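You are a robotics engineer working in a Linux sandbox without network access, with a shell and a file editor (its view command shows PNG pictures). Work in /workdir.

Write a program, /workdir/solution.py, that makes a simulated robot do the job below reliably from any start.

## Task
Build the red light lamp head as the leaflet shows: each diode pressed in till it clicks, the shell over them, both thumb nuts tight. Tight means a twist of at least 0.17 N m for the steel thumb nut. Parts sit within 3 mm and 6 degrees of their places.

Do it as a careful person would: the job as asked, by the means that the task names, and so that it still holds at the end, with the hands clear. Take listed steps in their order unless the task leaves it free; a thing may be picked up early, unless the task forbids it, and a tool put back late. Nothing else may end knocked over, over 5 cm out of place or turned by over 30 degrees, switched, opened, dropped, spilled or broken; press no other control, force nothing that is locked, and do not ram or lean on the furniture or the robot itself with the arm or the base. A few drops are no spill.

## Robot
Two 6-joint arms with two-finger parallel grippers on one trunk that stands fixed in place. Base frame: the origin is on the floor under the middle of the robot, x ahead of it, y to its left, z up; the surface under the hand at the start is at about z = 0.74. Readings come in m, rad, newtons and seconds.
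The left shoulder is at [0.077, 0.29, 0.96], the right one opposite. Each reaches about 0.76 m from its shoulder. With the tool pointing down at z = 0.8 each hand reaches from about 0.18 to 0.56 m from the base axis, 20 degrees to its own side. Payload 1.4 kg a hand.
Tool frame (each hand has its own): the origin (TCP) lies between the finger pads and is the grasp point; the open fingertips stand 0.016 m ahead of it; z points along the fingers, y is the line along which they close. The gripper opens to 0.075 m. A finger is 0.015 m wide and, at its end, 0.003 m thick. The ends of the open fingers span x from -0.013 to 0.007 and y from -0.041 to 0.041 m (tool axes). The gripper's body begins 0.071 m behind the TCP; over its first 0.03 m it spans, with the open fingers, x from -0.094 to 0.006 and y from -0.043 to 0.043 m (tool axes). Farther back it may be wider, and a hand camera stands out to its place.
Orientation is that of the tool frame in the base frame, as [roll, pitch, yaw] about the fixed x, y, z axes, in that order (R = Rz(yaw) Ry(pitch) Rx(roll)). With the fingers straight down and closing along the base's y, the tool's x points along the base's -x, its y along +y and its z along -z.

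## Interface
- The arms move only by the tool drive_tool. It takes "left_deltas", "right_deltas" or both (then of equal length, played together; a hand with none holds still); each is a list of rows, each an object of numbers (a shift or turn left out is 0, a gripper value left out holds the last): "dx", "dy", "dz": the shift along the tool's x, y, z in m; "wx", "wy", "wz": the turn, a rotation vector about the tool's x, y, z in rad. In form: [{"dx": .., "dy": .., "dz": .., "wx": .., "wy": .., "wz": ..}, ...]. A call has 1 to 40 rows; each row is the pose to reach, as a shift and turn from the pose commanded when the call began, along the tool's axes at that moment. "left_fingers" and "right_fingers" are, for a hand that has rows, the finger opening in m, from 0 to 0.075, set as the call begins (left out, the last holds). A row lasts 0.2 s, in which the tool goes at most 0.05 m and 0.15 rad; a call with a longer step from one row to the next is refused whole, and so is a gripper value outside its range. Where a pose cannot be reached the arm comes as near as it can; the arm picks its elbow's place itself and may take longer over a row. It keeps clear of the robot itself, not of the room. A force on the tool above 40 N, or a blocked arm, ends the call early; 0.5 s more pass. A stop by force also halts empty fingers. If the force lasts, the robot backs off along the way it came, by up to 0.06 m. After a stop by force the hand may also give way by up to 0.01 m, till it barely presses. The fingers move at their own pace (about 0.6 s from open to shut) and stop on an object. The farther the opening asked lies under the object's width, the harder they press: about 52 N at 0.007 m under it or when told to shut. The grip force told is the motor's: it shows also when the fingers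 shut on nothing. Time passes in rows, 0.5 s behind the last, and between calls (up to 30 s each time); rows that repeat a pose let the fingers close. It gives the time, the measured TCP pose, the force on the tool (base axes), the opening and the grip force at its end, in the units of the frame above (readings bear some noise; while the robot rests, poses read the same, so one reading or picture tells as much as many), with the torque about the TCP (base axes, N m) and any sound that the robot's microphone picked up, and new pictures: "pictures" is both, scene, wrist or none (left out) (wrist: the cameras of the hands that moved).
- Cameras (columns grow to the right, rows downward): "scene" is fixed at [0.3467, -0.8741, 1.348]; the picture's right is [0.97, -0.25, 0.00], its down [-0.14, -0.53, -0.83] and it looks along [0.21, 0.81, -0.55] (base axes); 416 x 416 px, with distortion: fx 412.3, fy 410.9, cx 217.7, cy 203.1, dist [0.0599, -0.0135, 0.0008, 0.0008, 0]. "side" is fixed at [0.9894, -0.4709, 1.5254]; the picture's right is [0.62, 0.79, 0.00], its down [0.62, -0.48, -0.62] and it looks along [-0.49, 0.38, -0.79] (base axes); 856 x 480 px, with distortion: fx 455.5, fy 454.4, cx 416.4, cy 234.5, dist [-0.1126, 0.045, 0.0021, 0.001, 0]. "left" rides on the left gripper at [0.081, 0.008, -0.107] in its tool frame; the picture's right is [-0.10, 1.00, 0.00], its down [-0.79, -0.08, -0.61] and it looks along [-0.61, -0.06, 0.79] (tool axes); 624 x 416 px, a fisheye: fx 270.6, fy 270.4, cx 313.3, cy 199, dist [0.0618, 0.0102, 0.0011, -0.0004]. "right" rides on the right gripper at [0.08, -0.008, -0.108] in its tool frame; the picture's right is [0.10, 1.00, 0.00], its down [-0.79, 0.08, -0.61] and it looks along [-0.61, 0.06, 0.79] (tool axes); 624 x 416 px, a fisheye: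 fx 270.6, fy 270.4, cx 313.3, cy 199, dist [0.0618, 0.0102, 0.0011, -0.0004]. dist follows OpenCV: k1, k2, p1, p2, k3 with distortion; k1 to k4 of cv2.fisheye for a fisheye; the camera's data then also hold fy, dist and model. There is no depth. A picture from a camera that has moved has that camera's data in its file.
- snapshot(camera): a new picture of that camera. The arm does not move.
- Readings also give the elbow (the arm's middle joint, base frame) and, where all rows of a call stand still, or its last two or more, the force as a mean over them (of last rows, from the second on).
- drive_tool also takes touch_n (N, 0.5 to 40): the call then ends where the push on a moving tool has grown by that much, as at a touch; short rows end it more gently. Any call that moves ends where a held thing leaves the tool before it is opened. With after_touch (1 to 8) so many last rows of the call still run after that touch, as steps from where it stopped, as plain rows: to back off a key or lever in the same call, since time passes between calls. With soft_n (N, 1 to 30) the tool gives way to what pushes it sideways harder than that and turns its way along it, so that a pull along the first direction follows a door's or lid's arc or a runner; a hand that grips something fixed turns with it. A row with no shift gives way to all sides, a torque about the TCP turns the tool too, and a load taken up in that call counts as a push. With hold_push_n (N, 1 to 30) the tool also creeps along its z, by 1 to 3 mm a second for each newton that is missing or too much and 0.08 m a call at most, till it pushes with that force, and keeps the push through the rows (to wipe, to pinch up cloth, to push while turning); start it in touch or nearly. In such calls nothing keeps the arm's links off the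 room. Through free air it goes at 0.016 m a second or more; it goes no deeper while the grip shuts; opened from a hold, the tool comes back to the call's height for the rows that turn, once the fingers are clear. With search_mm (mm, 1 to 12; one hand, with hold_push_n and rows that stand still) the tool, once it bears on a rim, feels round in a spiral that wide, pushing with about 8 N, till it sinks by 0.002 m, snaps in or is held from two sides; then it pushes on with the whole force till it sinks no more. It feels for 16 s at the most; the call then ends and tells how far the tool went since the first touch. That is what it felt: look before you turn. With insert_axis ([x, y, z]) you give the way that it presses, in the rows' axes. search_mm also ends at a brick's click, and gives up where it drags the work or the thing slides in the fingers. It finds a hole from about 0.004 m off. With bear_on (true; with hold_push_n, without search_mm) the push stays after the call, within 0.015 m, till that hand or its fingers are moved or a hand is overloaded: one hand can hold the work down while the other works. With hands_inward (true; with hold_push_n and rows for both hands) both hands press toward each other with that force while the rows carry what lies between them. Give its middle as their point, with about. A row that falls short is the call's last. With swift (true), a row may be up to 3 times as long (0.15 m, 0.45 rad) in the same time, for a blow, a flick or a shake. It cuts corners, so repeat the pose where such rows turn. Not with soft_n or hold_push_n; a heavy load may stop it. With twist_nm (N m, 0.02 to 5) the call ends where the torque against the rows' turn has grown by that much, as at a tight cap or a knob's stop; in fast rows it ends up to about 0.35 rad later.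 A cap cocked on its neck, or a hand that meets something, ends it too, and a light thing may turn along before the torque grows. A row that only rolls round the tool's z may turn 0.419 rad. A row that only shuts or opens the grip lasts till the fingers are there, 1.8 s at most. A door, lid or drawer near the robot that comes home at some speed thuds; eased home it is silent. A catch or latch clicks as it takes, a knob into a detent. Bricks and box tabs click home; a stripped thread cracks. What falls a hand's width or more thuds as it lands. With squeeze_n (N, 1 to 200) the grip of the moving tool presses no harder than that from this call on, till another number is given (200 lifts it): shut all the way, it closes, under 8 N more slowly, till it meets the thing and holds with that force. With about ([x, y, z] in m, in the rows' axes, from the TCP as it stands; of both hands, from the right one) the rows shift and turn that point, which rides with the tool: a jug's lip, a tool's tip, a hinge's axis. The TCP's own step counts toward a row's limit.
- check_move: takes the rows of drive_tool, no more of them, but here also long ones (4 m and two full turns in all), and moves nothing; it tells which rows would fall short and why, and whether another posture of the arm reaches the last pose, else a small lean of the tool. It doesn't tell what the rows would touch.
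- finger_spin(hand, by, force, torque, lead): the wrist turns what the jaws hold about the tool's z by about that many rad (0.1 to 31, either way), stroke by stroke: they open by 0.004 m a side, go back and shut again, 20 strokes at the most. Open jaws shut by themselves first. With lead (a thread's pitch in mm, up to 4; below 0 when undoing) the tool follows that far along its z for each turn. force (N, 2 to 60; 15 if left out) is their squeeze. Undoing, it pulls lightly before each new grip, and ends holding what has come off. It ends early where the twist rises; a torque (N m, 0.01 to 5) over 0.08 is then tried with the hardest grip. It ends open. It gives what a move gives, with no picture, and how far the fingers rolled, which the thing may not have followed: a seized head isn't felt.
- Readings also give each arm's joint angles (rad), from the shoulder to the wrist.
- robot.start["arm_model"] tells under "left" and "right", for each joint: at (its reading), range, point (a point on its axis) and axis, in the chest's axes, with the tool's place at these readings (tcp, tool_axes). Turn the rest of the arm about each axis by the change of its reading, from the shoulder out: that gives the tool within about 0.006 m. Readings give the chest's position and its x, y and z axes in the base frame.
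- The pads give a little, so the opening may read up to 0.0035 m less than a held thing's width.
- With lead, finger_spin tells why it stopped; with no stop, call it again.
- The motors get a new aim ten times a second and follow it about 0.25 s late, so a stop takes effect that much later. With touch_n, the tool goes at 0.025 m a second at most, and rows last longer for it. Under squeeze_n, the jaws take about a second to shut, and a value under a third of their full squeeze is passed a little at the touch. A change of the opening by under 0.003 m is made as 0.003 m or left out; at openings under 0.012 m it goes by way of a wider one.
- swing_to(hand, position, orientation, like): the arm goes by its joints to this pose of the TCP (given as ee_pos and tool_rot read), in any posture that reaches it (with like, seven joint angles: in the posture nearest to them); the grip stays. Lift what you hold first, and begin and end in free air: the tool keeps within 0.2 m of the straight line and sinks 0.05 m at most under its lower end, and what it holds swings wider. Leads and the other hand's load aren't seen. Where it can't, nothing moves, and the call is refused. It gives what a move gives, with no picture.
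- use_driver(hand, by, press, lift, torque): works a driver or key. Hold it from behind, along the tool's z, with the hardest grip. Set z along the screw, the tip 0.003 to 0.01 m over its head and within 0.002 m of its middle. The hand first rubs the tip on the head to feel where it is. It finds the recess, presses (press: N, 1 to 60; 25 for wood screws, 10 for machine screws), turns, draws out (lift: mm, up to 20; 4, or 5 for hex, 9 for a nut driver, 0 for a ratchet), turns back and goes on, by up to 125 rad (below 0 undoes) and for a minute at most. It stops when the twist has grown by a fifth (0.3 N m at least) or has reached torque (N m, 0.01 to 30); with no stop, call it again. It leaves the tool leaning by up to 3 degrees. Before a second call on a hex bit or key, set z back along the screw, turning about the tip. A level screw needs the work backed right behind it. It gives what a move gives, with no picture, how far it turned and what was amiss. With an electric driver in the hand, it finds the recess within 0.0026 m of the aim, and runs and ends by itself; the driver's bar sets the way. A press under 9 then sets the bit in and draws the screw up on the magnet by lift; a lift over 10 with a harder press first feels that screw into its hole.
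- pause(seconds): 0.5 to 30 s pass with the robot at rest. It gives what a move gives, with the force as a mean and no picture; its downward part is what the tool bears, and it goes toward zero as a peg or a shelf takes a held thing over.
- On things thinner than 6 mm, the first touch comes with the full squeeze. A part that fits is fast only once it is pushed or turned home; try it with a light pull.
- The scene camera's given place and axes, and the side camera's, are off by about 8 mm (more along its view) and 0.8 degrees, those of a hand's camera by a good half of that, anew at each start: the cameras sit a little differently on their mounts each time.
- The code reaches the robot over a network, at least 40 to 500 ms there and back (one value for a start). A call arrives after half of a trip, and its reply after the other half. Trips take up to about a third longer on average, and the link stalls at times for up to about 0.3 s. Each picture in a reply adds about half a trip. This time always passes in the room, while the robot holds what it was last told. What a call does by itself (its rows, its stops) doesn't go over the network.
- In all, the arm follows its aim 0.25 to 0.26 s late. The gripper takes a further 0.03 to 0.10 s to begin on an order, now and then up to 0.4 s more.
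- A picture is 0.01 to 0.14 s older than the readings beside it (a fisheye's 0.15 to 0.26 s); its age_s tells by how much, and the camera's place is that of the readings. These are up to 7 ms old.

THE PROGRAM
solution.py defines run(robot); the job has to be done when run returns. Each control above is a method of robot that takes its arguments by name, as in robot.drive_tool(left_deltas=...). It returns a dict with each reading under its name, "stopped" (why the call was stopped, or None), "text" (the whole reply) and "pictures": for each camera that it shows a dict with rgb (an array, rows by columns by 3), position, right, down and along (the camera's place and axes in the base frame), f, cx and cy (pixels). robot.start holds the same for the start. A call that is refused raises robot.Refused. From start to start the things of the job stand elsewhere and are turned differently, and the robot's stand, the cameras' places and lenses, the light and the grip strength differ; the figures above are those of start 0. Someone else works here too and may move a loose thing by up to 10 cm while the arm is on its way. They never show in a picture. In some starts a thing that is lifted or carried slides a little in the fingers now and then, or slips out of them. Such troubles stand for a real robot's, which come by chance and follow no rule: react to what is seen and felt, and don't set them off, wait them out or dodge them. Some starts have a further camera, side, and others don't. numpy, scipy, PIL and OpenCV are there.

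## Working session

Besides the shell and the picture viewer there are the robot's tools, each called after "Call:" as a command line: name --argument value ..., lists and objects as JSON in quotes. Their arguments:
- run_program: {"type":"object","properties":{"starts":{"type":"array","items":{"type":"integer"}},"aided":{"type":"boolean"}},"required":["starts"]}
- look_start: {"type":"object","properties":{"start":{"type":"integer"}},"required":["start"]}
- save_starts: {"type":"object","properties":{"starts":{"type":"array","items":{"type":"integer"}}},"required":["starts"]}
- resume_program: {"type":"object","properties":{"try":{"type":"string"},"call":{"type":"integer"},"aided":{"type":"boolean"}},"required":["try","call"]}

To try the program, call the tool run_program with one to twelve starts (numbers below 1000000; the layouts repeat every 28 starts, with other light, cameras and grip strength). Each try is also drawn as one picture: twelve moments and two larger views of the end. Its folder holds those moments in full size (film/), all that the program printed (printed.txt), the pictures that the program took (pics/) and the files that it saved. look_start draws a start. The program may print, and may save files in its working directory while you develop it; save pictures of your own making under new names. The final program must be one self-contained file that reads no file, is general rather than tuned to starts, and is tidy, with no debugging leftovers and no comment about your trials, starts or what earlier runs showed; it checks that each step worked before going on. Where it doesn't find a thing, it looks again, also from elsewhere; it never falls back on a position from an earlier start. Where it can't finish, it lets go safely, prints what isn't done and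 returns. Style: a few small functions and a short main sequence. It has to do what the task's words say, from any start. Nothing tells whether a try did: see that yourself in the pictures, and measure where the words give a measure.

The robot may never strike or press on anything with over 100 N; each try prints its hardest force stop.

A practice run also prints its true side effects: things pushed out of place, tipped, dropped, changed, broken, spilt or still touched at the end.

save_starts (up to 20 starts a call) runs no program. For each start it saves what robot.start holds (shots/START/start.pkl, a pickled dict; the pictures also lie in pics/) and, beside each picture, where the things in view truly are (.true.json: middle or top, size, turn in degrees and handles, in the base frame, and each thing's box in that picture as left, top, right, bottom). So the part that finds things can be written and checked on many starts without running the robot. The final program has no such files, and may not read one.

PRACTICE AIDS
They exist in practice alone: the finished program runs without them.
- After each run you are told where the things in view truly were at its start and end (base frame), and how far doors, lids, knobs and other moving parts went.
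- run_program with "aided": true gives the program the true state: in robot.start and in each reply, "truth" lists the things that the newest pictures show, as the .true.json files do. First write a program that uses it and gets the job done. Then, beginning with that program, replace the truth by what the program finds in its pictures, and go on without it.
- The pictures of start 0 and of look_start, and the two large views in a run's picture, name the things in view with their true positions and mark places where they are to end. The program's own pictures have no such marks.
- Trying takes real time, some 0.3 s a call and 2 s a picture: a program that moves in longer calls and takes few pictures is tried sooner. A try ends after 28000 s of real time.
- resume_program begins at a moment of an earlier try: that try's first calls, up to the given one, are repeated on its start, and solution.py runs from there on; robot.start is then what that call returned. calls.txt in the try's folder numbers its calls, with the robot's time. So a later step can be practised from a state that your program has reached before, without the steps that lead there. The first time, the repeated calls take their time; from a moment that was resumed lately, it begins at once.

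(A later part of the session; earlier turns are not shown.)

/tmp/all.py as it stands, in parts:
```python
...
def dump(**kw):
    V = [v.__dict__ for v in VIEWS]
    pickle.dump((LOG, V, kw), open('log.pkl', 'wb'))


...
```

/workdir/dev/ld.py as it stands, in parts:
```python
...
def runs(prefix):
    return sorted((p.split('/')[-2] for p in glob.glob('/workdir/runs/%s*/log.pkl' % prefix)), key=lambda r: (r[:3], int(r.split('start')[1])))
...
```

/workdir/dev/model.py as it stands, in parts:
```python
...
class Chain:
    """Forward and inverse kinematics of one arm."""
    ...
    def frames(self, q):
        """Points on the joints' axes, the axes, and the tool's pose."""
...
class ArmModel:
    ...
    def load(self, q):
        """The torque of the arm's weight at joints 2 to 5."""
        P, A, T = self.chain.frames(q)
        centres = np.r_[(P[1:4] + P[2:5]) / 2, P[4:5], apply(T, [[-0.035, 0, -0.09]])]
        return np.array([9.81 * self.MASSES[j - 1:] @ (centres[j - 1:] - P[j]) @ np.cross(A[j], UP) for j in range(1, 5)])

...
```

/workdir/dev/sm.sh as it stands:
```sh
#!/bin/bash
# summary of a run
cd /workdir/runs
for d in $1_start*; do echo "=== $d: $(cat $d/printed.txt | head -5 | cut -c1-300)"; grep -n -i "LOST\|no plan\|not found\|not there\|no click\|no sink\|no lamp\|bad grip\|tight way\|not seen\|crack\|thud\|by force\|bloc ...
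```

Call:
run_program --starts '[47,28,31,34,35,36]' --aided true

```text
start 47: the program ran to its end; ended at 2128 s after 1142 calls; force stops 0; side effects: none; picture: runs/035_start47/film.png
truly, at the start (base frame, m): lamp heat sink middle [0.479, 0.03, 0.767], turned 144.0 degrees; lamp shell middle [0.5, -0.192, 0.751], turned 0.0 degrees; red diode middle [0.498, 0.137, 0.752], turned 91.0 degrees; black diode middle [0.401, 0.178, 0.756], turned -152.0 degrees; black diode middle [0.514, 0.291, 0.748], turned -56.0 degrees; red diode middle [0.393, 0.281, 0.748], turned 167.0 degrees; red diode middle [0.532, 0.136, 0.752], turned -92.0 degrees; black diode middle [0.524, 0.213, 0.759], turned -91.0 degrees; black diode middle [0.569, 0.166, 0.759], turned -91.0 degrees; red diode middle [0.57, 0.212, 0.759], turned -91.0 degrees; steel thumb nut middle [0.409, -0.274, 0.751], turned -132.0 degrees; steel thumb nut middle [0.565, -0.255, 0.751], turned 142.0 degrees; diode tray middle [0.5, 0.191, 0.746], turned -91.0 degrees; shell tray middle [0.5, -0.22, 0.746], turned -90.0 degrees
truly, at the end (base frame, m): lamp heat sink middle [0.32, -0.024, 0.767], turned 33.0 degrees; lamp shell middle [0.32, -0.024, 0.774], turned 33.0 degrees; red diode middle [0.354, 0.014, 0.773], turned 156.0 degrees; black diode middle [0.314, -0.045, 0.773], turned 63.0 degrees; black diode middle [0.271, -0.04, 0.773], turned 129.0 degrees; red diode middle [0.299, -0.022, 0.773], turned 148.0 degrees; red diode middle [0.286, -0.063, 0.773], turned -124.0 degrees; black diode middle [0.369, -0.008, 0.773], turned -155.0 degrees; black diode middle [0.326, -0.004, 0.773], turned 159.0 degrees; red diode middle [0.341, -0.027, 0.773], turned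 145.0 degrees; steel thumb nut middle [0.385, 0.018, 0.788], turned 61.0 degrees; steel thumb nut middle [0.255, -0.067, 0.788], turned -98.0 degrees; shell tray middle [0.5, -0.22, 0.746], turned -90.0 degrees; diode tray middle [0.5, 0.191, 0.746], turned -91.0 degrees

start 28: the program ran to its end; ended at 2612 s after 1195 calls; force stops 0; side effects: none; picture: runs/035_start28/film.png
truly, at the start (base frame, m): lamp heat sink middle [0.477, -0.133, 0.767], turned 15.0 degrees; lamp shell middle [0.55, -0.342, 0.751], turned 0.0 degrees; red diode middle [0.416, 0.026, 0.748], turned -159.0 degrees; black diode middle [0.539, -0.003, 0.756], turned 38.0 degrees; black diode middle [0.451, 0.103, 0.752], turned -85.0 degrees; red diode middle [0.46, 0.14, 0.748], turned 74.0 degrees; red diode middle [0.571, 0.13, 0.748], turned -66.0 degrees; black diode middle [0.468, -0.004, 0.756], turned -147.0 degrees; black diode middle [0.614, 0.027, 0.759], turned -90.0 degrees; red diode middle [0.614, 0.073, 0.759], turned -90.0 degrees; steel thumb nut middle [0.587, -0.412, 0.751], turned 17.0 degrees; steel thumb nut middle [0.485, -0.262, 0.747], turned -152.0 degrees; diode tray middle [0.545, 0.05, 0.746], turned -90.0 degrees; shell tray middle [0.55, -0.37, 0.746], turned -90.0 degrees
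truly, at the end (base frame, m): lamp heat sink middle [0.309, -0.038, 0.767], turned 59.0 degrees; lamp shell middle [0.309, -0.038, 0.774], turned 59.0 degrees; red diode middle [0.295, -0.088, 0.773], turned 78.0 degrees; black diode middle [0.312, -0.059, 0.773], turned 11.0 degrees; black diode middle [0.346, -0.003, 0.773], turned -173.0 degrees; red diode middle [0.289, -0.045, 0.773], turned 145.0 degrees; red diode middle [0.323, 0.011, 0.773], turned 124.0 degrees; black diode middle [0.272, -0.074, 0.773], turned 1.0 degrees; black diode middle [0.306, -0.017, 0.773], turned 83.0 degrees; red diode middle [0.329, -0.031, 0.773], turned -143.0 degrees; steel thumb nut middle [0.349, 0.028, 0.788], turned -156.0 degrees; steel thumb nut middle [0.269, -0.105, 0.788], turned -7.0 degrees; shell tray middle [0.55, -0.37, 0.746], turned -90.0 degrees

start 31: the program ran to its end; ended at 1861 s after 1025 calls; force stops 0; side effects: none; picture: runs/035_start31/film.png
truly, at the start (base frame, m): lamp heat sink middle [0.465, -0.046, 0.767], turned -134.0 degrees; lamp shell middle [0.494, -0.232, 0.751], turned 6.0 degrees; red diode middle [0.462, 0.095, 0.755], turned -68.0 degrees; black diode middle [0.362, 0.208, 0.748], turned 178.0 degrees; black diode middle [0.307, 0.113, 0.748], turned -126.0 degrees; red diode middle [0.518, 0.127, 0.759], turned -90.0 degrees; red diode middle [0.396, 0.17, 0.756], turned 48.0 degrees; black diode middle [0.533, 0.23, 0.748], turned -72.0 degrees; black diode middle [0.564, 0.127, 0.759], turned -90.0 degrees; red diode middle [0.564, 0.173, 0.759], turned -90.0 degrees; steel thumb nut middle [0.415, -0.303, 0.751], turned 164.0 degrees; steel thumb nut middle [0.568, -0.282, 0.751], turned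 -164.0 degrees; diode tray middle [0.495, 0.15, 0.746], turned -90.0 degrees; shell tray middle [0.497, -0.26, 0.746], turned -84.0 degrees; leaflet middle [0.757, -0.077, 0.873], turned -86.0 degrees
truly, at the end (base frame, m): lamp heat sink middle [0.335, -0.041, 0.767], turned -146.0 degrees; lamp shell middle [0.334, -0.042, 0.774], turned 34.0 degrees; red diode middle [0.313, -0.04, 0.773], turned 141.0 degrees; black diode middle [0.329, -0.062, 0.773], turned 37.0 degrees; black diode middle [0.286, -0.058, 0.773], turned 16.0 degrees; red diode middle [0.356, -0.043, 0.773], turned -94.0 degrees; red diode middle [0.301, -0.08, 0.773], turned -15.0 degrees; black diode middle [0.383, -0.025, 0.773], turned -158.0 degrees; black diode middle [0.341, -0.021, 0.773], turned 87.0 degrees; red diode middle [0.368, -0.002, 0.773], turned 177.0 degrees; steel thumb nut middle [0.27, -0.085, 0.788], turned -46.0 degrees; steel thumb nut middle [0.399, 0.003, 0.788], turned -177.0 degrees; shell tray middle [0.497, -0.26, 0.746], turned -84.0 degrees; diode tray middle [0.495, 0.15, 0.746], turned -90.0 degrees

start 34: the program ran to its end; ended at 1953 s after 950 calls; force stops 0; side effects: none; picture: runs/035_start34/film.png
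truly, at the start (base frame, m): lamp heat sink middle [0.551, -0.134, 0.767], turned -64.0 degrees; lamp shell middle [0.55, -0.342, 0.751], turned 0.0 degrees; red diode middle [0.524, 0.13, 0.748], turned 175.0 degrees; black diode middle [0.445, 0.074, 0.756], turned -98.0 degrees; black diode middle [0.462, -0.003, 0.756], turned -156.0 degrees; red diode middle [0.445, 0.031, 0.756], turned -90.0 degrees; red diode middle [0.431, 0.136, 0.748], turned -155.0 degrees; black diode middle [0.484, 0.103, 0.756], turned -154.0 degrees; black diode middle [0.614, 0.027, 0.759], turned -90.0 degrees; red diode middle [0.614, 0.073, 0.759], turned -90.0 degrees; steel thumb nut middle [0.633, -0.399, 0.751], turned 98.0 degrees; steel thumb nut middle [0.422, -0.404, 0.747], turned -109.0 degrees; diode tray middle [0.545, 0.05, 0.746], turned -90.0 degrees; shell tray middle [0.55, -0.37, 0.746], turned -90.0 degrees
truly, at the end (base frame, m): lamp heat sink middle [0.299, -0.027, 0.767], turned -133.0 degrees; lamp shell middle [0.299, -0.027, 0.774], turned 47.0 degrees; red diode middle [0.278, -0.03, 0.773], turned 81.0 degrees; black diode middle [0.255, -0.054, 0.773], turned 2.0 degrees; black diode middle [0.343, 0.0, 0.773], turned 124.0 degrees; red diode middle [0.323, 0.018, 0.773], turned -155.0 degrees; red diode middle [0.32, -0.024, 0.773], turned 87.0 degrees; black diode middle [0.298, -0.048, 0.773], turned 103.0 degrees; black diode middle [0.3, -0.006, 0.773], turned 130.0 degrees; red diode middle [0.275, -0.072, 0.773], turned 159.0 degrees; steel thumb nut middle [0.246, -0.084, 0.788], turned -115.0 degrees; steel thumb nut middle [0.352, 0.03, 0.788], turned -55.0 degrees; shell tray middle [0.55, -0.37, 0.746], turned -90.0 degrees

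start 35: the program ran to its end; ended at 2077 s after 1116 calls; force stops 0; side effects: none; picture: runs/035_start35/film.png
truly, at the start (base frame, m): lamp heat sink middle [0.422, 0.002, 0.767], turned -174.0 degrees; lamp shell middle [0.5, -0.242, 0.751], turned 0.0 degrees; red diode middle [0.421, 0.235, 0.748], turned 178.0 degrees; black diode middle [0.467, 0.24, 0.748], turned 20.0 degrees; black diode middle [0.535, 0.203, 0.756], turned 25.0 degrees; red diode middle [0.549, 0.096, 0.756], turned -164.0 degrees; red diode middle [0.458, 0.096, 0.756], turned 112.0 degrees; black diode middle [0.335, 0.113, 0.748], turned 110.0 degrees; black diode middle [0.564, 0.127, 0.759], turned -90.0 degrees; red diode middle [0.564, 0.173, 0.759], turned -90.0 degrees; steel thumb nut middle [0.373, -0.247, 0.747], turned -116.0 degrees; steel thumb nut middle [0.466, -0.323, 0.751], turned 139.0 degrees; diode tray middle [0.495, 0.15, 0.746], turned -90.0 degrees; shell tray middle [0.5, -0.27, 0.746], turned -90.0 degrees; leaflet middle [0.755, -0.138, 0.873], turned -84.0 degrees
truly, at the end (base frame, m): lamp heat sink middle [0.322, -0.031, 0.767], turned -140.0 degrees; lamp shell middle [0.322, -0.031, 0.774], turned 40.0 degrees; red diode middle [0.3, -0.032, 0.773], turned 95.0 degrees; black diode middle [0.326, -0.011, 0.773], turned 134.0 degrees; black diode middle [0.368, -0.01, 0.773], turned -59.0 degrees; red diode middle [0.351, 0.01, 0.773], turned -177.0 degrees; red diode middle [0.292, -0.073, 0.773], turned -153.0 degrees; black diode middle [0.275, -0.052, 0.773], turned 141.0 degrees; black diode middle [0.317, -0.052, 0.773], turned 118.0 degrees; red diode middle [0.343, -0.031, 0.773], turned -106.0 degrees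; steel thumb nut middle [0.261, -0.081, 0.788], turned -165.0 degrees; steel thumb nut middle [0.382, 0.018, 0.788], turned -170.0 degrees; shell tray middle [0.5, -0.27, 0.746], turned -90.0 degrees; diode tray middle [0.495, 0.146, 0.746], turned -93.0 degrees

start 36: the program ran to its end; ended at 1813 s after 909 calls; force stops 0; side effects: none; picture: runs/035_start36/film.png
truly, at the start (base frame, m): lamp heat sink middle [0.464, -0.146, 0.767], turned -13.0 degrees; lamp shell middle [0.5, -0.342, 0.751], turned 0.0 degrees; red diode middle [0.449, -0.003, 0.755], turned 120.0 degrees; black diode middle [0.396, 0.01, 0.756], turned -150.0 degrees; black diode middle [0.455, 0.105, 0.755], turned 79.0 degrees; red diode middle [0.545, -0.003, 0.757], turned 103.0 degrees; red diode middle [0.447, 0.136, 0.748], turned 73.0 degrees; black diode middle [0.433, 0.155, 0.748], turned 128.0 degrees; black diode middle [0.564, 0.027, 0.759], turned -90.0 degrees; red diode middle [0.564, 0.073, 0.759], turned -90.0 degrees; steel thumb nut middle [0.46, -0.416, 0.751], turned -90.0 degrees; steel thumb nut middle [0.516, -0.409, 0.751], turned 86.0 degrees; diode tray middle [0.495, 0.05, 0.746], turned -90.0 degrees; shell tray middle [0.5, -0.37, 0.746], turned -90.0 degrees
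truly, at the end (base frame, m): lamp heat sink middle [0.306, -0.006, 0.767], turned 69.0 degrees; lamp shell middle [0.306, -0.005, 0.774], turned 69.0 degrees; red diode middle [0.301, -0.057, 0.773], turned -152.0 degrees; black diode middle [0.276, -0.048, 0.773], turned -154.0 degrees; black diode middle [0.337, 0.035, 0.773], turned 149.0 degrees; red diode middle [0.325, 0.004, 0.773], turned 149.0 degrees; red diode middle [0.288, -0.017, 0.773], turned 155.0 degrees; black diode middle [0.3, 0.014, 0.773], turned -144.0 degrees; black diode middle [0.313, -0.026, 0.773], turned 166.0 degrees; red diode middle [0.311, 0.045, 0.773], turned 1.0 degrees; steel thumb nut middle [0.278, -0.079, 0.788], turned -11.0 degrees; steel thumb nut middle [0.334, 0.067, 0.788], turned -46.0 degrees; shell tray middle [0.5, -0.37, 0.746], turned -90.0 degrees
```

```bash
cd /workdir; dev/sm.sh 035; sort -k2 -n /tmp/mem.log | tail -2
```

```text
=== 035_start28: 
6:survey t=115|16:survey t=266|48: tight way (np.float64(0.009879928363534997), 9)|119: no plan left|120: no plan right|122: no plan left|123: no plan right|125: no plan left|126: no plan right|132:survey t=1043|133: not found [262.8 -65.1 778.9]|138: no plan left|139: no plan right|141: no plan left|142: no plan right|148:survey t=1181|153: no plan left|154: no plan right|156: no plan left|157: no plan right|163:survey t=1298|165: no plan left|166: no plan right|168: no plan left|169: no plan right|174: LOST diode 0.0|180:survey t=1424|181: not found [306.1 -11.2 783.1]|183: no plan left|184: no plan right|186: no plan left|187: no plan right|189: no plan left|190: no plan right|196:survey t=1548|226:DONE shell real 1757|288:DONE nut real 2388|356:DONE nut real 3055|
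=== 035_start31: 
7:survey t=96|17:survey t=223|49: tight way (np.float64(0.009281487701018928), 9)|111: not there|114: not there|145:DONE shell real 1111|205:DONE nut real 1671|282:DONE nut real 2398|
=== 035_start34: 
5:survey t=72|16:survey t=239|136:DONE shell real 1139|202:DONE nut real 1887|262:DONE nut real 2538|
=== 035_start35: 
7:survey t=97|17:survey t=237|36: not found [554.9 89.9 755.7]|66:survey t=564|157:DONE shell real 1258|219:DONE nut real 1885|303:DONE nut real 2703|
=== 035_start36: 
6:survey t=112|16:survey t=255|131:DONE shell real 1047|192:DONE nut real 1696|252:DONE nut real 2341|
=== 035_start47: 
5:survey t=109|16:survey t=260|144:DONE shell real 1180|241:DONE nut real 2234|308:DONE nut real 2939|
03:56:09 1355 2629 0
03:58:10 1372 2611 0
```

```bash
cd /workdir/runs; sed -n 116,215p 035_start28/notes.txt | grep -v "^tray\|^dish\|^nut 0\|^shell" | cut -c1-210
```

```text
   pressed [-1.  -0.2 -1.4] F [-1.   1.7  4.3]
DONE 5 real 985
d6 t=959 v123 black [444.6 104.7 751.3] tilt 89 az 5 m 0.74 tries 0 ('true', [-7.4, 1.7, -0.7], 90)
   no plan left
   no plan right
d6 t=972 v126 black [445.1 104.7 751.9] tilt 90 az 5 m 0.80 tries 1 ('true', [-6.9, 1.7, -0.1], 90)
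   no plan left
   no plan right
d6 t=985 v129 black [444.1 105.4 751.8] tilt 88 az 4 m 0.65 tries 2 ('true', [-7.9, 2.4, -0.2], 90)
   no plan left
   no plan right
survey t=1043 [('b', 445, 104, 751, 0.71), ('r', 286, -77, 783, 0.5), ('b', 263, -65, 779, 0.56)]
   not found [262.8 -65.1 778.9]
d6 t=1076 v146 black [444.1 105.1 752.1] tilt 89 az 2 m 0.60 tries 0 ('true', [-7.9, 2.1, 0.1], 90)
   plan left lean 110 at [-0.2  0.  17. ] w 0.016 0.014 tilt 20 roll 14 cost 8.3 of 11.5
   take: seen shift [-0.  -0.1 -0. ] miss [-1.7  2.2 -3.6 -0.1 -0.1 -0.3] F [ 0.7 -1.5  0.6]
d6 t=1104 v150 black [444.1 104.9 751.8] tilt 88 az 5 m 0.72 tries 1 ('true', [-7.9, 1.9, -0.2], 90)
   no plan left
   no plan right
d6 t=1118 v153 black [445.2 105.2 751.7] tilt 89 az 5 m 0.71 tries 2 ('true', [-6.8, 2.2, -0.3], 90)
   no plan left
   no plan right
survey t=1181 [('b', 445, 105, 753, 0.73), ('r', 298, 2, 790, 0.58), ('r', 282, -24, 791, 0.56)]
d6 t=1202 v168 black [444.7 106.1 753.1] tilt 96 az -0 m 0.70 tries 0 ('true', [-7.3, 3.1, 1.1], 90)
   plan left lean 100 at [-3.  0. 16.] w 0.016 0.014 tilt 4 roll 14 cost 7.6 of 8.5
   take: seen shift [-1.2 -0.1 -0.3] miss [-0.6  1.4 -4.4  0.2 -0.1 -0. ] F [-1.   0.9 -0.2]
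d6 t=1231 v172 black [444.2 104.7 751.9] tilt 89 az 7 m 0.61 tries 1 ('true', [-7.8, 1.7, -0.1], 90)
   no plan left
   no plan right
d6 t=1244 v175 black [445.2 105.1 751.3] tilt 91 az 5 m 0.82 tries 2 ('true', [-6.8, 2.1, -0.7], 90)
   no plan left
   no plan right
survey t=1298 [('b', 445, 105, 752, 0.75)]
d6 t=1321 v190 black [445.5 104.8 751.1] tilt 91 az 6 m 0.77 tries 0 ('true', [-6.5, 1.8, -0.9], 90)
   no plan left
   no plan right
d6 t=1338 v193 black [444.1 105.4 751.5] tilt 86 az 5 m 0.59 tries 1 ('true', [-7.9, 2.4, -0.5], 90)
   no plan left
   no plan right
d6 t=1351 v196 black [445.  104.9 752.6] tilt 94 az 7 m 0.65 tries 2 ('true', [-7.0, 1.9, 0.6], 90)
   plan left lean 100 at [-0.   0.  17.5] w 0.016 0.014 tilt 6 roll -1 cost 9.9 of 12.6
   take: seen shift [-0.6  0.8 -0.1] miss [-0.2 -0.2 -0.4  0.1  0.2  0.4] F [ 0.3 -0.4  1.2]
   [t=1366.1 d6] ['stopped in row 2 (left hand): the held thing left the tool']
   LOST diode 0.0
survey t=1424 [('r', 322, 16, 781, 0.82), ('b', 444, 106, 753, 0.62), ('b', 306, -11, 783, 0.62), ('r', 332, -18, 788, 0.5)]
   not found [306.1 -11.2 783.1]
d6 t=1457 v214 black [444.7 105.  751.2] tilt 89 az 6 m 0.68 tries 0 ('true', [-6.3, 1.0, -0.8], 90)
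   no plan left
   no plan right
d6 t=1474 v217 black [443.9 106.4 751.6] tilt 86 az 7 m 0.64 tries 1 ('true', [-7.1, 2.4, -0.4], 90)
   no plan left
   no plan right
d6 t=1486 v220 black [444.6 105.9 751.6] tilt 90 az 7 m 0.70 tries 2 ('true', [-6.4, 1.9, -0.4], 90)
   no plan left
   no plan right
survey t=1548 [('b', 444, 106, 752, 0.67)]
d6 t=1570 v235 black [443.8 106.9 753.4] tilt 93 az 5 m 0.58 tries 0 ('true', [-7.2, 2.9, 1.4], 90)
   plan left lean 90 at [ 0.   0.  16.5] w 0.016 0.014 tilt -3 roll -1 cost 7.5 of 9.8
   take: seen shift [-0.7 -0.1 -0.1] miss [ 0.3 -0.4 -0.1 -0.2  0.2  0.1] F [-0.8 -0.6  0. ]
   stage at [300. 120.] heading -105 option 2 cost 0.3
   down: miss [-0.4 -0.3 -1.7 -0.2 -0.1 -0. ] dz 1.7 F [ 0.1 -0.4  1.1]
d6 t=1604 v238 black [300.3 121.8 747.6] tilt 90 az 75 m 0.82 tries -2 ('true', [-6.7, -0.2, -0.4], 90)
   plan left lean -38 at [ 1.2  0.  15.9] w 0.016 0.014 tilt 52 roll -0 cost 2.7 of 2.9
   take: seen shift [ 0.2  0.  -0.1] miss [ 0.7  0.4 -0.1  0.1  0.2  0. ] F [ 0.2 -0.1 -0.1]
   stage at [300. 120.] heading -120 option 0 cost 0.3
   down: miss [-0.6 -0.9  2.8 -0.2  0.3  0.2] dz -2.6 F [ 0.1 -0.6 -0.4]
d6 t=1639 v241 black [300.6 120.3 752.3] tilt 0 az 0 m 0.92 tries -2 ('true', [-7.4, -0.7, -0.7], 0)
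   plan left lean 0 at [ 0.  0. 15.] w 0.016 0.014 tilt -0 roll 0 cost 0.8 of 0.9
   take: seen shift [0.6 0.5 0.2] miss [ 0.2 -0.1 -0.1 -0.2 -0.  -0.2] F [-0.7  0.2  1.2]
   hover miss [ 0.5  0.1 -0.   0.  -0.1  0.1] true offset [ 0.9  0.5 12. ] 0
   [t=1662.5 d6] ['the left tool went since the first touch: [-0.0003, -0.0002, -0.0053]', 'heard: snap', 'stopped in row 7 (left hand): it sank and bears again, or is held from two sides']
   pressed [-1.1 -0.2 -0.8] F [ 0.4 -0.1  4.8]
DONE 6 real 1637
bench [300.5 -41.6 740. ] 59.72084329541279 0.3432519484202073
   shell 0.83 [ 545.2 -341.5  751.8] [-0.2  0.2 57. ] 0.4568444850085449
```

```bash
cd /workdir/runs; sed -n 16,80p 035_start35/notes.txt | grep -v "^dish\|^nut 0\|^shell" | cut -c1-210; sed -n 108,120p 035_start31/notes.txt | cut -c1-200
```

```text
survey t=237 [('b', 474, 236, 747, 0.97), ('b', 340, 110, 748, 0.96), ('r', 555, 90, 756, 0.95), ('r', 463, 92, 755, 0.93), ('r', 429, 231, 747, 0.91), ('b', 570, 121, 758, 0.9), ('r', 571, 168, 758, 0.98), ('b
d0 t=261 v54 red [463.3  92.3 755.4] tilt 89 az -14 m 0.87 tries 0 ('true', [5.3, -3.7, -0.6], 89)
   plan left lean 100 at [ 6.  0. 16.] w 0.016 0.014 tilt 11 roll -1 cost 7.8 of 8.4
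   take: seen shift [-0.   0.2 -0. ] miss [ 0.5  0.3  0.9 -0.  -0.1  0.1] F [ 1.9 -1.   0. ]
   stage at [280.  60.] heading -120 option 2 cost 0.5
   down: miss [-1.8  0.  -4.6 -0.1 -0.  -0.1] dz 4.8 F [ 1.1 -0.4  1.2]
d0 t=291 v57 red [278.9  61.  748. ] tilt 90 az 62 m 0.96 tries -2 ('true', [3.9, -4.0, -0.0], 90)
   plan left lean -40 at [ 1.1  0.  14.3] w 0.016 0.014 tilt 50 roll 0 cost 2.6 of 2.8
   take: seen shift [ 1.3 -0.5 -0.4] miss [-0.1  0.  -0.1 -0.   0.3  0. ] F [ 0.7 -0.6 -0.3]
   stage at [280. 120.] heading -105 option 0 cost 0.3
   [t=309.1 d0] ['the left forearm leant on something, up to 10 N']
   down: miss [ 2.1 -0.8 -2.4  0.3  0.2  0.2] dz 3.1 F [-0.2 -0.5 -0.5]
d0 t=321 v60 red [280.2 120.3 752.5] tilt 0 az 0 m 0.97 tries -2 ('true', [6.2, -2.7, -0.5], 0)
   plan left lean 0 at [ 0.  0. 15.] w 0.016 0.014 tilt -0 roll 0 cost 0.8 of 0.8
   take: seen shift [ 0.2 -0.6 -0.1] miss [ 0.3 -0.3  0.3 -0.  -0.   0.1] F [0.  0.1 0.2]
   hover miss [0.5 0.9 1.1 0.1 0.  0. ] true offset [-1.5  1.7 11. ] 0
   [t=345.4 d0] ['the left tool went since the first touch: [0.0002, -0.0002, -0.0052]', 'heard: snap', 'stopped in row 7 (left hand): it sank and bears again, or is held from two sides']
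   pressed [-2.4 -1.1 -0.7] F [ 2.4 -0.5  6.2]
DONE 0 real 365
   not found [554.9  89.9 755.7]
d3 t=381 v69 red [429.1 231.  747.9] tilt 90 az 178 m 0.91 tries 0 ('true', [8.1, -4.0, -0.1], 90)
   plan left lean -40 at [ 1.1  0.  14.3] w 0.016 0.008 tilt 50 roll -1 cost 3.2 of 4.1
   take: seen shift [-0.2 -0.2 -0.2] miss [-0.2  0.  -0.6 -0.   0.  -0. ] F [ 0.  -0.5  0.5]
   stage at [280. 100.] heading 60 option 0 cost 0.3
   down: miss [ 0.9  0.2 -0.1 -0.3  0.2 -0.1] dz 0.7 F [ 0.5  0.1 -0.1]
d3 t=416 v72 red [277.9  98.6 751.9] tilt 0 az 0 m 0.96 tries -2 ('true', [4.9, -3.4, -1.1], 0)
   plan left lean 0 at [ 0.  0. 15.] w 0.016 0.014 tilt -0 roll 0 cost 0.8 of 0.8
   take: seen shift [ 0.2 -0.1  0. ] miss [ 0.3 -0.1  0.5 -0.  -0.2 -0.1] F [0.  0.7 0.2]
   hover miss [1.1 0.1 0.5 0.  0.2 0.3] true offset [-0.7  0.6 11. ] 0
   [t=439.9 d3] ['the left tool went since the first touch: [0.0006, -0.0001, -0.0055]', 'heard: snap', 'stopped in row 7 (left hand): it sank and bears again, or is held from two sides']
   pressed [-0.4  0.1 -0.4] F [0.7 0.  4.4]
DONE 3 real 459
d4 t=459 v78 red [571.  159.2 758.9] tilt 0 az 0 m 0.99 tries 0 ('true', [5.0, -5.8, -0.1], 0)
   plan left lean -30 at [-1.5  0.  14.6] w 0.016 0.014 tilt -30 roll 0 cost 2.5 of 2.5
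   take: seen shift [ 1.1  1.  -0. ] miss [-1.  -0.5 -0.  -0.3 -0.4 -0. ] F [ 0.2 -1.1  0.1]
   stage at [280. 120.] heading -105 option 0 cost 0.3
   down: miss [ 1.2 -0.4  0.5  0.   0.1 -0.1] dz 0.2 F [ 0.4 -0.6  0.1]
d4 t=490 v81 red [280.4 121.3 752.2] tilt 0 az 0 m 0.98 tries -2 ('true', [5.4, -2.7, -0.8], 0)
   plan left lean 0 at [ 0.  0. 15.] w 0.016 0.014 tilt -0 roll 0 cost 0.8 of 0.9
   take: seen shift [ 0.4 -0.4 -0. ] miss [-0.2 -0.5  0.1 -0.  -0.2 -0.1] F [-0.4  1.   0.3]
   hover miss [ 0.4 -1.2 -0.1  0.2  0.1  0.1] true offset [-0.3 -0.6 12. ] 0
   [t=511.7 d4] ['the left tool went since the first touch: [0.0, 0.0001, -0.0049]', 'heard: snap', 'stopped in row 7 (left hand): it sank and bears again, or is held from two sides']
   pressed [-1.6 -0.6 -1.3] F [-1.3  0.9  3.6]
DONE 4 real 536
tray 0.88 0.65 [499.5 141.4]
survey t=564 [('b', 340, 109, 748, 0.98), ('b', 474, 236, 749, 0.96), ('r', 453, 19, 747, 0.95), ('b', 545, 192, 756, 0.87), ('b', 576, 86, 758, 1.01)]
d7 t=582 v98 red [452.4  19.7 748.6] tilt 90 az -52 m 0.92 tries 0 ('true', [4.4, -3.3, 0.6], 90)
   plan left lean 100 at [-0.  0. 13.] w 0.016 0.014 tilt 10 roll -1 cost 6.7 of 6.9
   take: seen shift [-0.7 -0.5  0. ] miss [ 0.1  0.  -0.3  0.2 -0.2  0.1] F [-0.9  0.8 -0.3]
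   stage at [280.  60.] heading -120 option 2 cost 0.6
   down: miss [ 1.5 -0.7  0.2 -0.2  0.2  0. ] dz -0.4 F [ 0.3  0.4 -0.1]
d7 t=614 v101 red [279.4  58.2 747.4] tilt 90 az 60 m 0.88 tries -2 ('true', [4.4, -4.8, -0.6], 90)
   plan left lean -40 at [ 4.1  0.  11.3] w 0.016 0.014 tilt 50 roll 0 cost 2.7 of 2.9
   take: seen shift [ 0.8 -0.5 -0. ] miss [ 0.6 -0.8  0.5  0.2  0.2 -0. ] F [ 1.7 -0.1 -0.9]
   stage at [260. 120.] heading -105 option 2 cost 1.2
   down: miss [-0.1 -0.7  1.7  0.1  0.   0.2] dz -1.4 F [ 0.1 -1.7 -0.3]
d7 t=647 v104 red [260.1 121.5 752.5] tilt 0 az 0 m 0.96 tries -2 ('true', [5.1, -2.5, -0.5], 0)
   plan left lean 0 at [ 0.  0. 15.] w 0.016 0.014 tilt -0 roll 0 cost 0.8 of 0.9
   take: seen shift [ 0.4 -0.5  0. ] miss [-0.1 -0.6 -0.4  0.5 -0.   0. ] F [-0.3  0.3 -0.4]
   hover miss [0.4 0.2 0.8 0.1 0.1 0. ] true offset [ 0.5  0.3 12. ] 0
DONE 5 real 852
d6 t=801 v116 black [527.7 225.4 748.6] tilt 84 az -76 m 0.59 tries 0 ('true', [-5.3, -4.6, 0.6], 90)
   plan left lean 100 at [-0.  0. 13.] w 0.016 0.014 tilt 16 roll -1 cost 6.7 of 6.9
   not there
d6 t=820 v120 black [527.5 226.3 748.8] tilt 88 az -73 m 0.64 tries 1 ('true', [-5.5, -3.7, 0.8], 90)
   plan left lean 100 at [-3.  0. 13.] w 0.016 0.014 tilt 12 roll -1 cost 6.9 of 7.0
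   not there
d6 t=834 v124 black [527.4 226.8 748.1] tilt 92 az -71 m 0.79 tries 2 ('true', [-5.6, -3.2, 0.1], 90)
   plan left lean -110 at [ 3.2  0.  14. ] w 0.016 0.014 tilt -18 roll 1 cost 7.1 of 7.5
   take: seen shift [ 0.4 -0.4 -0. ] miss [ 0.6  0.1  0.5  0.1 -0.1 -0.2] F [-1.4 -0.5 -0.5]
   stage at [280. 100.] heading -105 option 0 cost 0.6
   down: miss [-0.4 -0.   0.5  0.1 -0.   0.2] dz -0.6 F [ 0.4 -0.3  1.3]
d6 t=868 v127 black [282.2  99.2 748.4] tilt 90 az 75 m 0.79 tries -2 ('true', [-6.8, -3.8, 0.4], 90)
```

```bash
cd /workdir/runs; grep -h "\[t=" 03[245]_start*/notes.txt | sed 's/^ *\[t=[0-9.]* [a-z0-9]*\] //; s/[-0-9.]\+/N/g' | sort | uniq -c | sort -rn | cut -c1-250; grep -n "leant" */notes.txt | cut -c1-200
```

```text
     73 ['the left tool went since the first touch: [N, N, N]', 'heard: snap', 'stopped in row N (left hand): it sank and bears again, or is held from two sides']
     38 ['heard: snap']
     37 ['the left tool went since the first touch: [N, N, N]']
     29 ['the right tool went since the first touch: [N, N, N]']
     15 ['the right tool went since the first touch: [N, N, N]', 'stopped in row N (right hand): it sank and bears again, or is held from two sides']
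      1 ['the right tool went since the first touch: [N, N, N]', 'heard: snap', 'stopped in row N (right hand): it sank and bears again, or is held from two sides']
      1 ['the left forearm leant on something, up to N N']
      1 ['stopped in row N (left hand): the held thing left the tool']
      1 ['stopped in row N (left hand): the force on the tool passed its limit at N N (the readings are from after the stop)']
      1 ['left hand out of reach, approached as far as the arm can: row N (row N: joint N at its end (N is at the shoulder); short by N m and N rad)']
027_start0/notes.txt:140:   [t=934.9 d6] ['the left forearm leant on something, up to 7 N', 'stopped in row 6 (left hand): the force on the tool changed by as much as was asked']
035_start35/notes.txt:27:   [t=309.1 d0] ['the left forearm leant on something, up to 10 N']
```

```bash
cd /workdir/dev; cat model.py ld.py
```

```text
from room import *

# ---------------------------------------------------------------- the arms' geometry and its calibration

def read_pose(reply, side):
    return pose(reply[side + '_ee_pos'], Rotation.from_euler('xyz', reply[side + '_tool_rot']).as_matrix())


class Chain:
    """Forward and inverse kinematics of one arm."""
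    UPPER, FORE, WRIST, REACH_OUT = 0.264, np.array([0.245, 0.06]), 0.074, 0.02
    TOOL = np.array([0.044, 0, 0.1662])
    FLIP = np.diag([-1., 1, -1])

    def __init__(self, start, side):
        model = start['arm_model'][side]
        self.sign = 1 if side == 'left' else -1
        self.range = np.delete(np.array(model['range']), 2, 0)
        self.base = np.array(start['chest position']) + np.array(model['point'][0]) * [1, 1, 0]

    def frames(self, q):
        """Points on the joints' axes, the axes, and the tool's pose."""
        s = self.sign
        R1 = rot([0, 0, -s * q[0]])
        shoulder = self.base + R1[:, 0] * self.REACH_OUT
        elbow = shoulder + R1 @ [np.sin(q[1]), 0, np.cos(q[1])] * self.UPPER
        wrist = elbow + R1 @ rot([0, q[1] + q[2] - np.pi / 2, 0]) @ [self.FORE[0], 0, self.FORE[1]]
        R4 = R1 @ rot([0, q[1] + q[2] + q[3] - np.pi, 0])
        hub = wrist - R4[:, 2] * self.WRIST
        R6 = R4 @ rot([s * (q[4] - np.pi / 2), 0, 0]) @ rot([0, 0, s * q[5]]) @ self.FLIP
        points = np.array([self.base, shoulder, elbow, wrist, hub, hub])
        axes = np.array([-s * UP, R1[:, 1], R1[:, 1], R1[:, 1], s * R4[:, 0], -s * R6[:, 2]])
        return points, axes, pose(hub + R6 @ self.TOOL, R6)

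    def fk(self, q):
        return self.frames(q)[2]

    def solve(self, T):
        """Joint angles for poses (..., 4, 4), and how far the elbow stays from straight (negative: out of reach)."""
        s, R = self.sign, T[..., :3, :3]
        hub = T[..., :3, 3] - R @ self.TOOL - self.base
        yaw = np.arctan2(hub[..., 1], hub[..., 0])
        c, n = np.cos(yaw)[..., None], np.sin(yaw)[..., None]
        M = R @ self.FLIP
        M0, M1, M2 = c * M[..., 0, :] + n * M[..., 1, :], c * M[..., 1, :] - n * M[..., 0, :], M[..., 2, :]
        pitch = np.arctan2(M0[..., 2], M2[..., 2])
        swing, roll = -np.arcsin(np.clip(M1[..., 2], -1, 1)), np.arctan2(M1[..., 0], M1[..., 1])
        x = np.hypot(hub[..., 0], hub[..., 1]) - self.REACH_OUT + self.WRIST * np.sin(pitch)
        z = hub[..., 2] + self.WRIST * np.cos(pitch)
        fore = np.hypot(*self.FORE)
        cos = (x * x + z * z - self.UPPER ** 2 - fore ** 2) / (2 * self.UPPER * fore)
        bend = np.arccos(np.clip(cos, -1, 1))
        q2 = np.arctan2(x, z) - np.arctan2(fore * np.sin(bend), self.UPPER + fore * np.cos(bend))
        q3 = bend + np.arctan2(self.FORE[1], self.FORE[0])
        q = np.stack([-s * yaw, q2, q3, pitch + np.pi - q2 - q3, np.pi / 2 + s * swing, s * roll], -1)
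        return q, np.where(cos < 1, bend - 0.2, 1 - cos - 0.2)


def finger_outline(opening):
    """Points on the outline of the fingertips as their own camera sees it, with the outline's direction and side."""
    corners = np.array([[6.5, 7, -8], [6.5, 2.7, 16], [6.5, 0, 16], [-4.7, 0, 16], [-22.9, 0.3, -4]]) / 1000 + [0, opening / 2, 0]
    rows = [((a + t * (b - a)) * [1, s, 1], unit(b - a) * [1, s, 1], s) for s in (-1, 1)
            for a, b, n in zip(corners, corners[1:], (8, 2, 5, 6)) for t in np.linspace(0.2, 0.8, n)]
    return [np.array(column) for column in zip(*rows)]


def find_fingers(views, mount, opening):
    """Points of the fingers' outline, the pixels where they show, and the outline's normals there."""
    view, grey = views[0], np.percentile([v.rgb.mean(-1) for v in views], 70, axis=0).astype(np.float32)
    P, along, side = finger_outline(opening)

    def outline(shift):
        Q = apply(inv(mount @ pose(shift)), P)
        uv = view.lens(Q)
        return uv, unit(view.lens(Q + 1e-4 * along @ mount[:3, :3]) - uv) @ [[0, 1], [-1, 0]] * side[:, None]

    slides, best = np.stack(np.meshgrid(np.arange(-26, 27), np.arange(-26, 27)), -1).reshape(-1, 1, 2), (-np.inf, None)
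    for depth in np.arange(-0.015, 0.0151, 0.003):
        uv, normal = outline([0, 0, depth])
        score = (view.sample(uv + slides + 1.5 * normal, grey) - view.sample(uv + slides - 1.2 * normal, grey)).sum(1)
        best = max(best, (score.max(), [*(-slides[score.argmax(), 0] * 0.148 / view.f), depth]))
    shift, offsets = best[1], np.arange(-3, 3.1, 0.25)
    for _ in range(3):
        uv, normal = outline(shift)
        lines = cv2.GaussianBlur(view.sample(uv[:, None] + offsets[:, None] * normal[:, None], grey), (0, 1), 2)
        found = uv + normal * (offsets[0] + 0.25 * (peak(lines[:, 2:] - lines[:, :-2]) + 1))[:, None]
        shift = gauss_newton(lambda x: np.sum((outline(x)[0] - found) * normal, 1), shift, 3, 0.4)[0]
    return P, found, normal


class ArmModel:
    """Where the fingers and the camera truly are for given joint readings.

    Its unknowns x: the joints' zeros (6), the camera's seat (6), the joints' give (4), the shoulder's place and lean (5).
    """
    MASSES = np.array([1.47, 0.98, 0.47, 0.4, 0.7])
    GUESS = np.r_[np.zeros(12), 0.0006, 0.0016, 0.007, 0.012, np.zeros(5)]
    SPREAD = np.r_[[0.03] * 6, [0.004] * 3, [0.006] * 3, 0.0003, 0.0004, 0.0015, 0.003, 0.012, 0.004, 0.005, 0.006, 0.012]
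    PLAY = np.array([0.0016, 0.0004, 0, 0, 0.0004, 0])

    def __init__(self, start, side):
        self.chain, self.x, self.lens = Chain(start, side), self.GUESS.copy(), View(start['pictures'][side])
        self.nominal_mount = inv(read_pose(start, side)) @ self.lens.T
        self.fingers, self.sightings = None, []

    def load(self, q):
        """The torque of the arm's weight at joints 2 to 5."""
        P, A, T = self.chain.frames(q)
        centres = np.r_[(P[1:4] + P[2:5]) / 2, P[4:5], apply(T, [[-0.035, 0, -0.09]])]
        return np.array([9.81 * self.MASSES[j - 1:] @ (centres[j - 1:] - P[j]) @ np.cross(A[j], UP) for j in range(1, 5)])

    def bend(self, load, x):
        return x[:6] + np.r_[0, x[12:16] * load, 0]

    def shoulder(self, x):
        return pose(self.chain.base) @ twist(np.r_[x[16:21], 0]) @ pose(-self.chain.base)

    def tool(self, q):
        return self.shoulder(self.x) @ self.chain.fk(q + self.bend(self.load(q), self.x))

    def mount(self, x=None):
        return self.nominal_mount @ twist((self.x if x is None else x)[6:12])

    def joints(self, T):
        """The joint readings at which the tool truly is at T."""
        q = self.chain.solve(inv(self.shoulder(self.x)) @ T)[0]
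        return q - self.bend(self.load(q - self.x[:6]), self.x)

    def room(self, T):
        """How far poses (..., 4, 4) stay from the joints' limits; negative where they are out of reach."""
        q, stretch = self.chain.solve(inv(self.shoulder(self.x)) @ T)
        q = q - self.x[:6]
        return np.minimum(stretch - self.x[2], np.minimum(q - self.chain.range[:, 0], self.chain.range[:, 1] - q).min(-1))

    def doubt(self, T):
        """How far the elbow is opened toward full stretch, where the model is not to be trusted."""
        return np.maximum(1.1 - self.chain.solve(inv(self.shoulder(self.x)) @ T)[0][..., 2], 0)

    def sighting(self, q, seen, weight, place):
        """What the calibration needs of the sink's pose in the camera's frame, as seen at joint readings q."""
        axes = self.chain.frames(q)
        camera = axes[2] @ self.nominal_mount @ seen
        play = np.vstack([camera[:3, :3].T @ np.cross(axes[1], camera[:3, 3] - axes[0]).T, camera[:3, :3].T @ axes[1].T])
        spread = np.linalg.inv(weight.T @ weight) * 3 + play @ play.T * 0.0007 ** 2 + np.diag([0.0002] * 3 + [0.001] * 3) ** 2
        return q, self.load(q), inv(seen), np.linalg.inv(np.linalg.cholesky(spread)), place

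    def misses(self, x, places):
        mount, back = self.mount(x), inv(self.shoulder(x))
        rows = [W @ untwist(unseen @ inv(self.chain.fk(q + self.bend(load, x)) @ mount) @ back @ places[k]) for q, load, unseen, W, k in self.sightings]
        if self.fingers:
            P, uv, normal = self.fingers
            rows.append(np.sum((self.lens.lens(apply(inv(mount), P)) - uv) * normal, 1) / 0.4)
        return np.concatenate(rows + [(x - self.GUESS) / self.SPREAD])


def calibrate(models, places):
    """Fits the arms' errors and the places where the sink stood to all sightings of it."""
    n = len(ArmModel.GUESS)
    first = np.ravel([[S[0, 3], S[1, 3], yaw_of(S)] for S in places])
    stands = lambda x: on_table(*x[n * len(models):].reshape(-1, 3).T)
    misses = lambda x: np.concatenate([m.misses(x[n * k:n * k + n], stands(x)) for k, m in enumerate(models)] + [x[n * len(models):] - first])
    x = gauss_newton(misses, np.concatenate([m.x for m in models] + [first]), 3, 3)[0]
    for k, m in enumerate(models):
        m.x = x[n * k:n * k + n]
    return list(stands(x))
import pickle, sys, glob, time
from room import *
np.set_printoptions(precision=1, suppress=True, linewidth=200)
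def load(run, which=None):
    LOG, V, kw = pickle.load(open('/workdir/runs/%s/log.pkl' % run, 'rb'))
    views = []
    for d in V:
        v = View.__new__(View); v.__dict__.update(d)
        if not which or which(v):
            v.rgb = (cv2.imdecode(v.image, 1) if v.rgb is None else v.rgb).astype(np.float32)
            v.free = np.ones(v.rgb.shape[:2], np.float32)
            v.hide(apply(inv(inv(v.tool) @ v.T if not hasattr(v, 'mount') else v.mount), P) for P in hand_outlines(v.opening))
            views.append(v)
    return LOG, views, kw
def runs(prefix):
    return sorted((p.split('/')[-2] for p in glob.glob('/workdir/runs/%s*/log.pkl' % prefix)), key=lambda r: (r[:3], int(r.split('start')[1])))
def save(ims, cols, name='m'):
    ims = [np.clip(i, 0, 255).astype(np.uint8) for i in ims]
    ims += [ims[0] * 0] * (-len(ims) % cols)
    cv2.imwrite('/workdir/v/%s.png' % name, np.vstack([np.hstack(ims[i:i + cols]) for i in range(0, len(ims), cols)])[..., ::-1])
```

```bash
cd /workdir/dev; cat > a30.py <<'E'
from ld import *
from model import *
st=pickle.load(open('/workdir/shots/0/start.pkl','rb'))
ch={s:Chain(st,s) for s in ('left','right')}
print(np.degrees(ch['left'].range).T)
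for run,t0 in (('035_start35',309.1),('027_start0',934.9)):
    LOG,V,kw=pickle.load(open('/workdir/runs/%s/log.pkl'%run,'rb'))
    for l in LOG:
        if t0-10<l['clock']<t0+5:
            P=ch[l['side']].frames(l['q'])[0]
            print(run,'%.1f'%l['clock'],l['side'],np.degrees(l['q']),l['T'][:3,3]*1e3,'F',l['force'],'elbow',P[2]*1e3,'wrist',P[3]*1e3,'hub',P[4]*1e3)
# extremes over all runs
import itertools
rows=[]
for run in runs('034')+runs('035')+runs('032'):
    LOG,V,kw=pickle.load(open('/workdir/runs/%s/log.pkl'%run,'rb'))
    for l in LOG: rows.append((run,l['clock'],l['tag'],l['side'],l['q']))
Q=np.degrees(np.array([r[4] for r in rows]))
for j in range(6): print(j,np.percentile(Q[:,j],[0,.1,1,50,99,99.9,100]))
pickle.dump(rows,open('/tmp/rows.pkl','wb'))
E
python3 a30.py
```

```text
[[-148.  -88.    2.  -88.    2. -118.]
 [ 173.  118.  175.   88.  178.  118.]]
035_start35 300.1 left [ 26.4  34.3 125.3  24.1  38.1 -89.6] [284.8  69.3 757.5] F [ 1.  -0.1  0.7] elbow [ 211.   225.  1178.2] wrist [337.8 161.9 969.5] hub [333.5 164.  895.7]
035_start35 301.8 left [ 26.4  29.  124.8  30.   38.1 -89.4] [283.9  69.5 785.7] F [ 1.1  0.4 -0.9] elbow [ 192.4  234.2 1191. ] wrist [337.6 162.  997.8] hub [333.3 164.1 923.9]
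035_start35 305.8 left [ 59.4  53.1  94.6  66.5 115.  -36.3] [276.8 109.1 782.1] F [-1.   1.4  0.4] elbow [ 177.6  101.3 1118.8] wrist [270.2 -55.2 944. ] hub [249.  -19.5 882.8]
035_start35 307.1 left [ 59.4  55.   94.6  64.8 115.2 -36.3] [276.8 110.2 769.8] F [-0.3 -0.1  0.4] elbow [ 180.2   96.9 1111.7] wrist [269.8 -54.6 931. ] hub [248.6 -18.7 869.9]
035_start35 309.1 left [ 59.4  55.6  94.4  64.5 115.2 -36.3] [276.6 110.5 766. ] F [-0.2 -0.5 -0.5] elbow [ 181.1   95.4 1109.2] wrist [269.9 -54.7 926.9] hub [248.5 -18.6 865.9]
035_start35 310.6 left [ 59.4  55.6  94.4  64.3 115.2 -36.2] [276.8 110.2 765.7] F [ 0.7 -0.1  0.8] elbow [ 181.1   95.3 1109.1] wrist [269.9 -54.7 926.9] hub [248.6 -18.8 865.8]
035_start35 312.5 left [ 59.3  50.5  95.1  68.5 115.2 -36.3] [276.8 110.4 798.1] F [-1.4 -0.4  0.3] elbow [ 174.   107.7 1128. ] wrist [269.8 -54.  959.7] hub [248.7 -18.3 898.5]
027_start0 925.2 left [ 28.8  35.2 123.8  21.3  37.1 -93.7] [281.5  64.6 757.9] F [ 0.2  0.  -0.3] elbow [ 210.7  217.3 1175.9] wrist [336.8 148.1 968.7] hub [336.4 148.3 894.7]
027_start0 926.9 left [ 28.8  29.6 123.3  27.2  37.1 -93.7] [281.5  64.2 787.5] F [-0.4 -0.4  0. ] elbow [ 191.8  227.6 1189.6] wrist [336.4 148.1 998.7] hub [336.2 148.2 924.7]
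027_start0 931.5 left [ 65.2  53.   92.5  62.5 112.6 -34.9] [258.2  90.  778.7] F [0.5 0.8 0.1] elbow [ 156.7   90.7 1119.1] wrist [235.7 -80.2 951.3] hub [221.2 -48.7 885.9]
027_start0 932.8 left [ 65.2  54.6  92.8  60.7 112.6 -34.8] [257.4  91.6 766.7] F [-0.7  0.   0.2] elbow [ 158.6   86.5 1112.9] wrist [235.2 -79.1 938.8] hub [220.6 -47.5 873.6]
027_start0 934.9 left [ 65.3  55.7  92.4  60.1 112.6 -34.6] [257.2  91.2 760.7] F [ 0.5 -0.1  0.6] elbow [ 159.5   83.8 1108.8] wrist [234.9 -80.1 932.5] hub [220.2 -48.2 867.3]
027_start0 936.4 left [ 65.3  55.9  92.1  60.4 112.5 -34.4] [257.1  90.6 760.7] F [-0.8  0.4  0.8] elbow [ 159.6   83.4 1108.2] wrist [235.2 -80.9 932.4] hub [220.6 -49.  867.3]
027_start0 938.3 left [ 65.3  51.   92.1  65.5 112.5 -34.4] [257.1  89.6 795.3] F [-0.1  0.1 -0.2] elbow [ 154.    95.7 1126.4] wrist [235.8 -81.7 966.8] hub [221.  -49.7 901.7]
0 [-45.6 -34.1 -31.9  45.2  64.2  70.1  77.5]
1 [-24.  -13.3  -5.8  31.8  67.   72.2  76. ]
2 [ 24.3  35.5  47.1 111.  142.8 154.8 160.7]
3 [-53.1 -42.2 -13.6  38.4  74.3  84.   87.8]
4 [ 36.8  37.   39.9  89.4 129.9 139.8 140.8]
5 [-115.6 -112.9 -110.3  -31.8  110.3  111.8  113.8]
```

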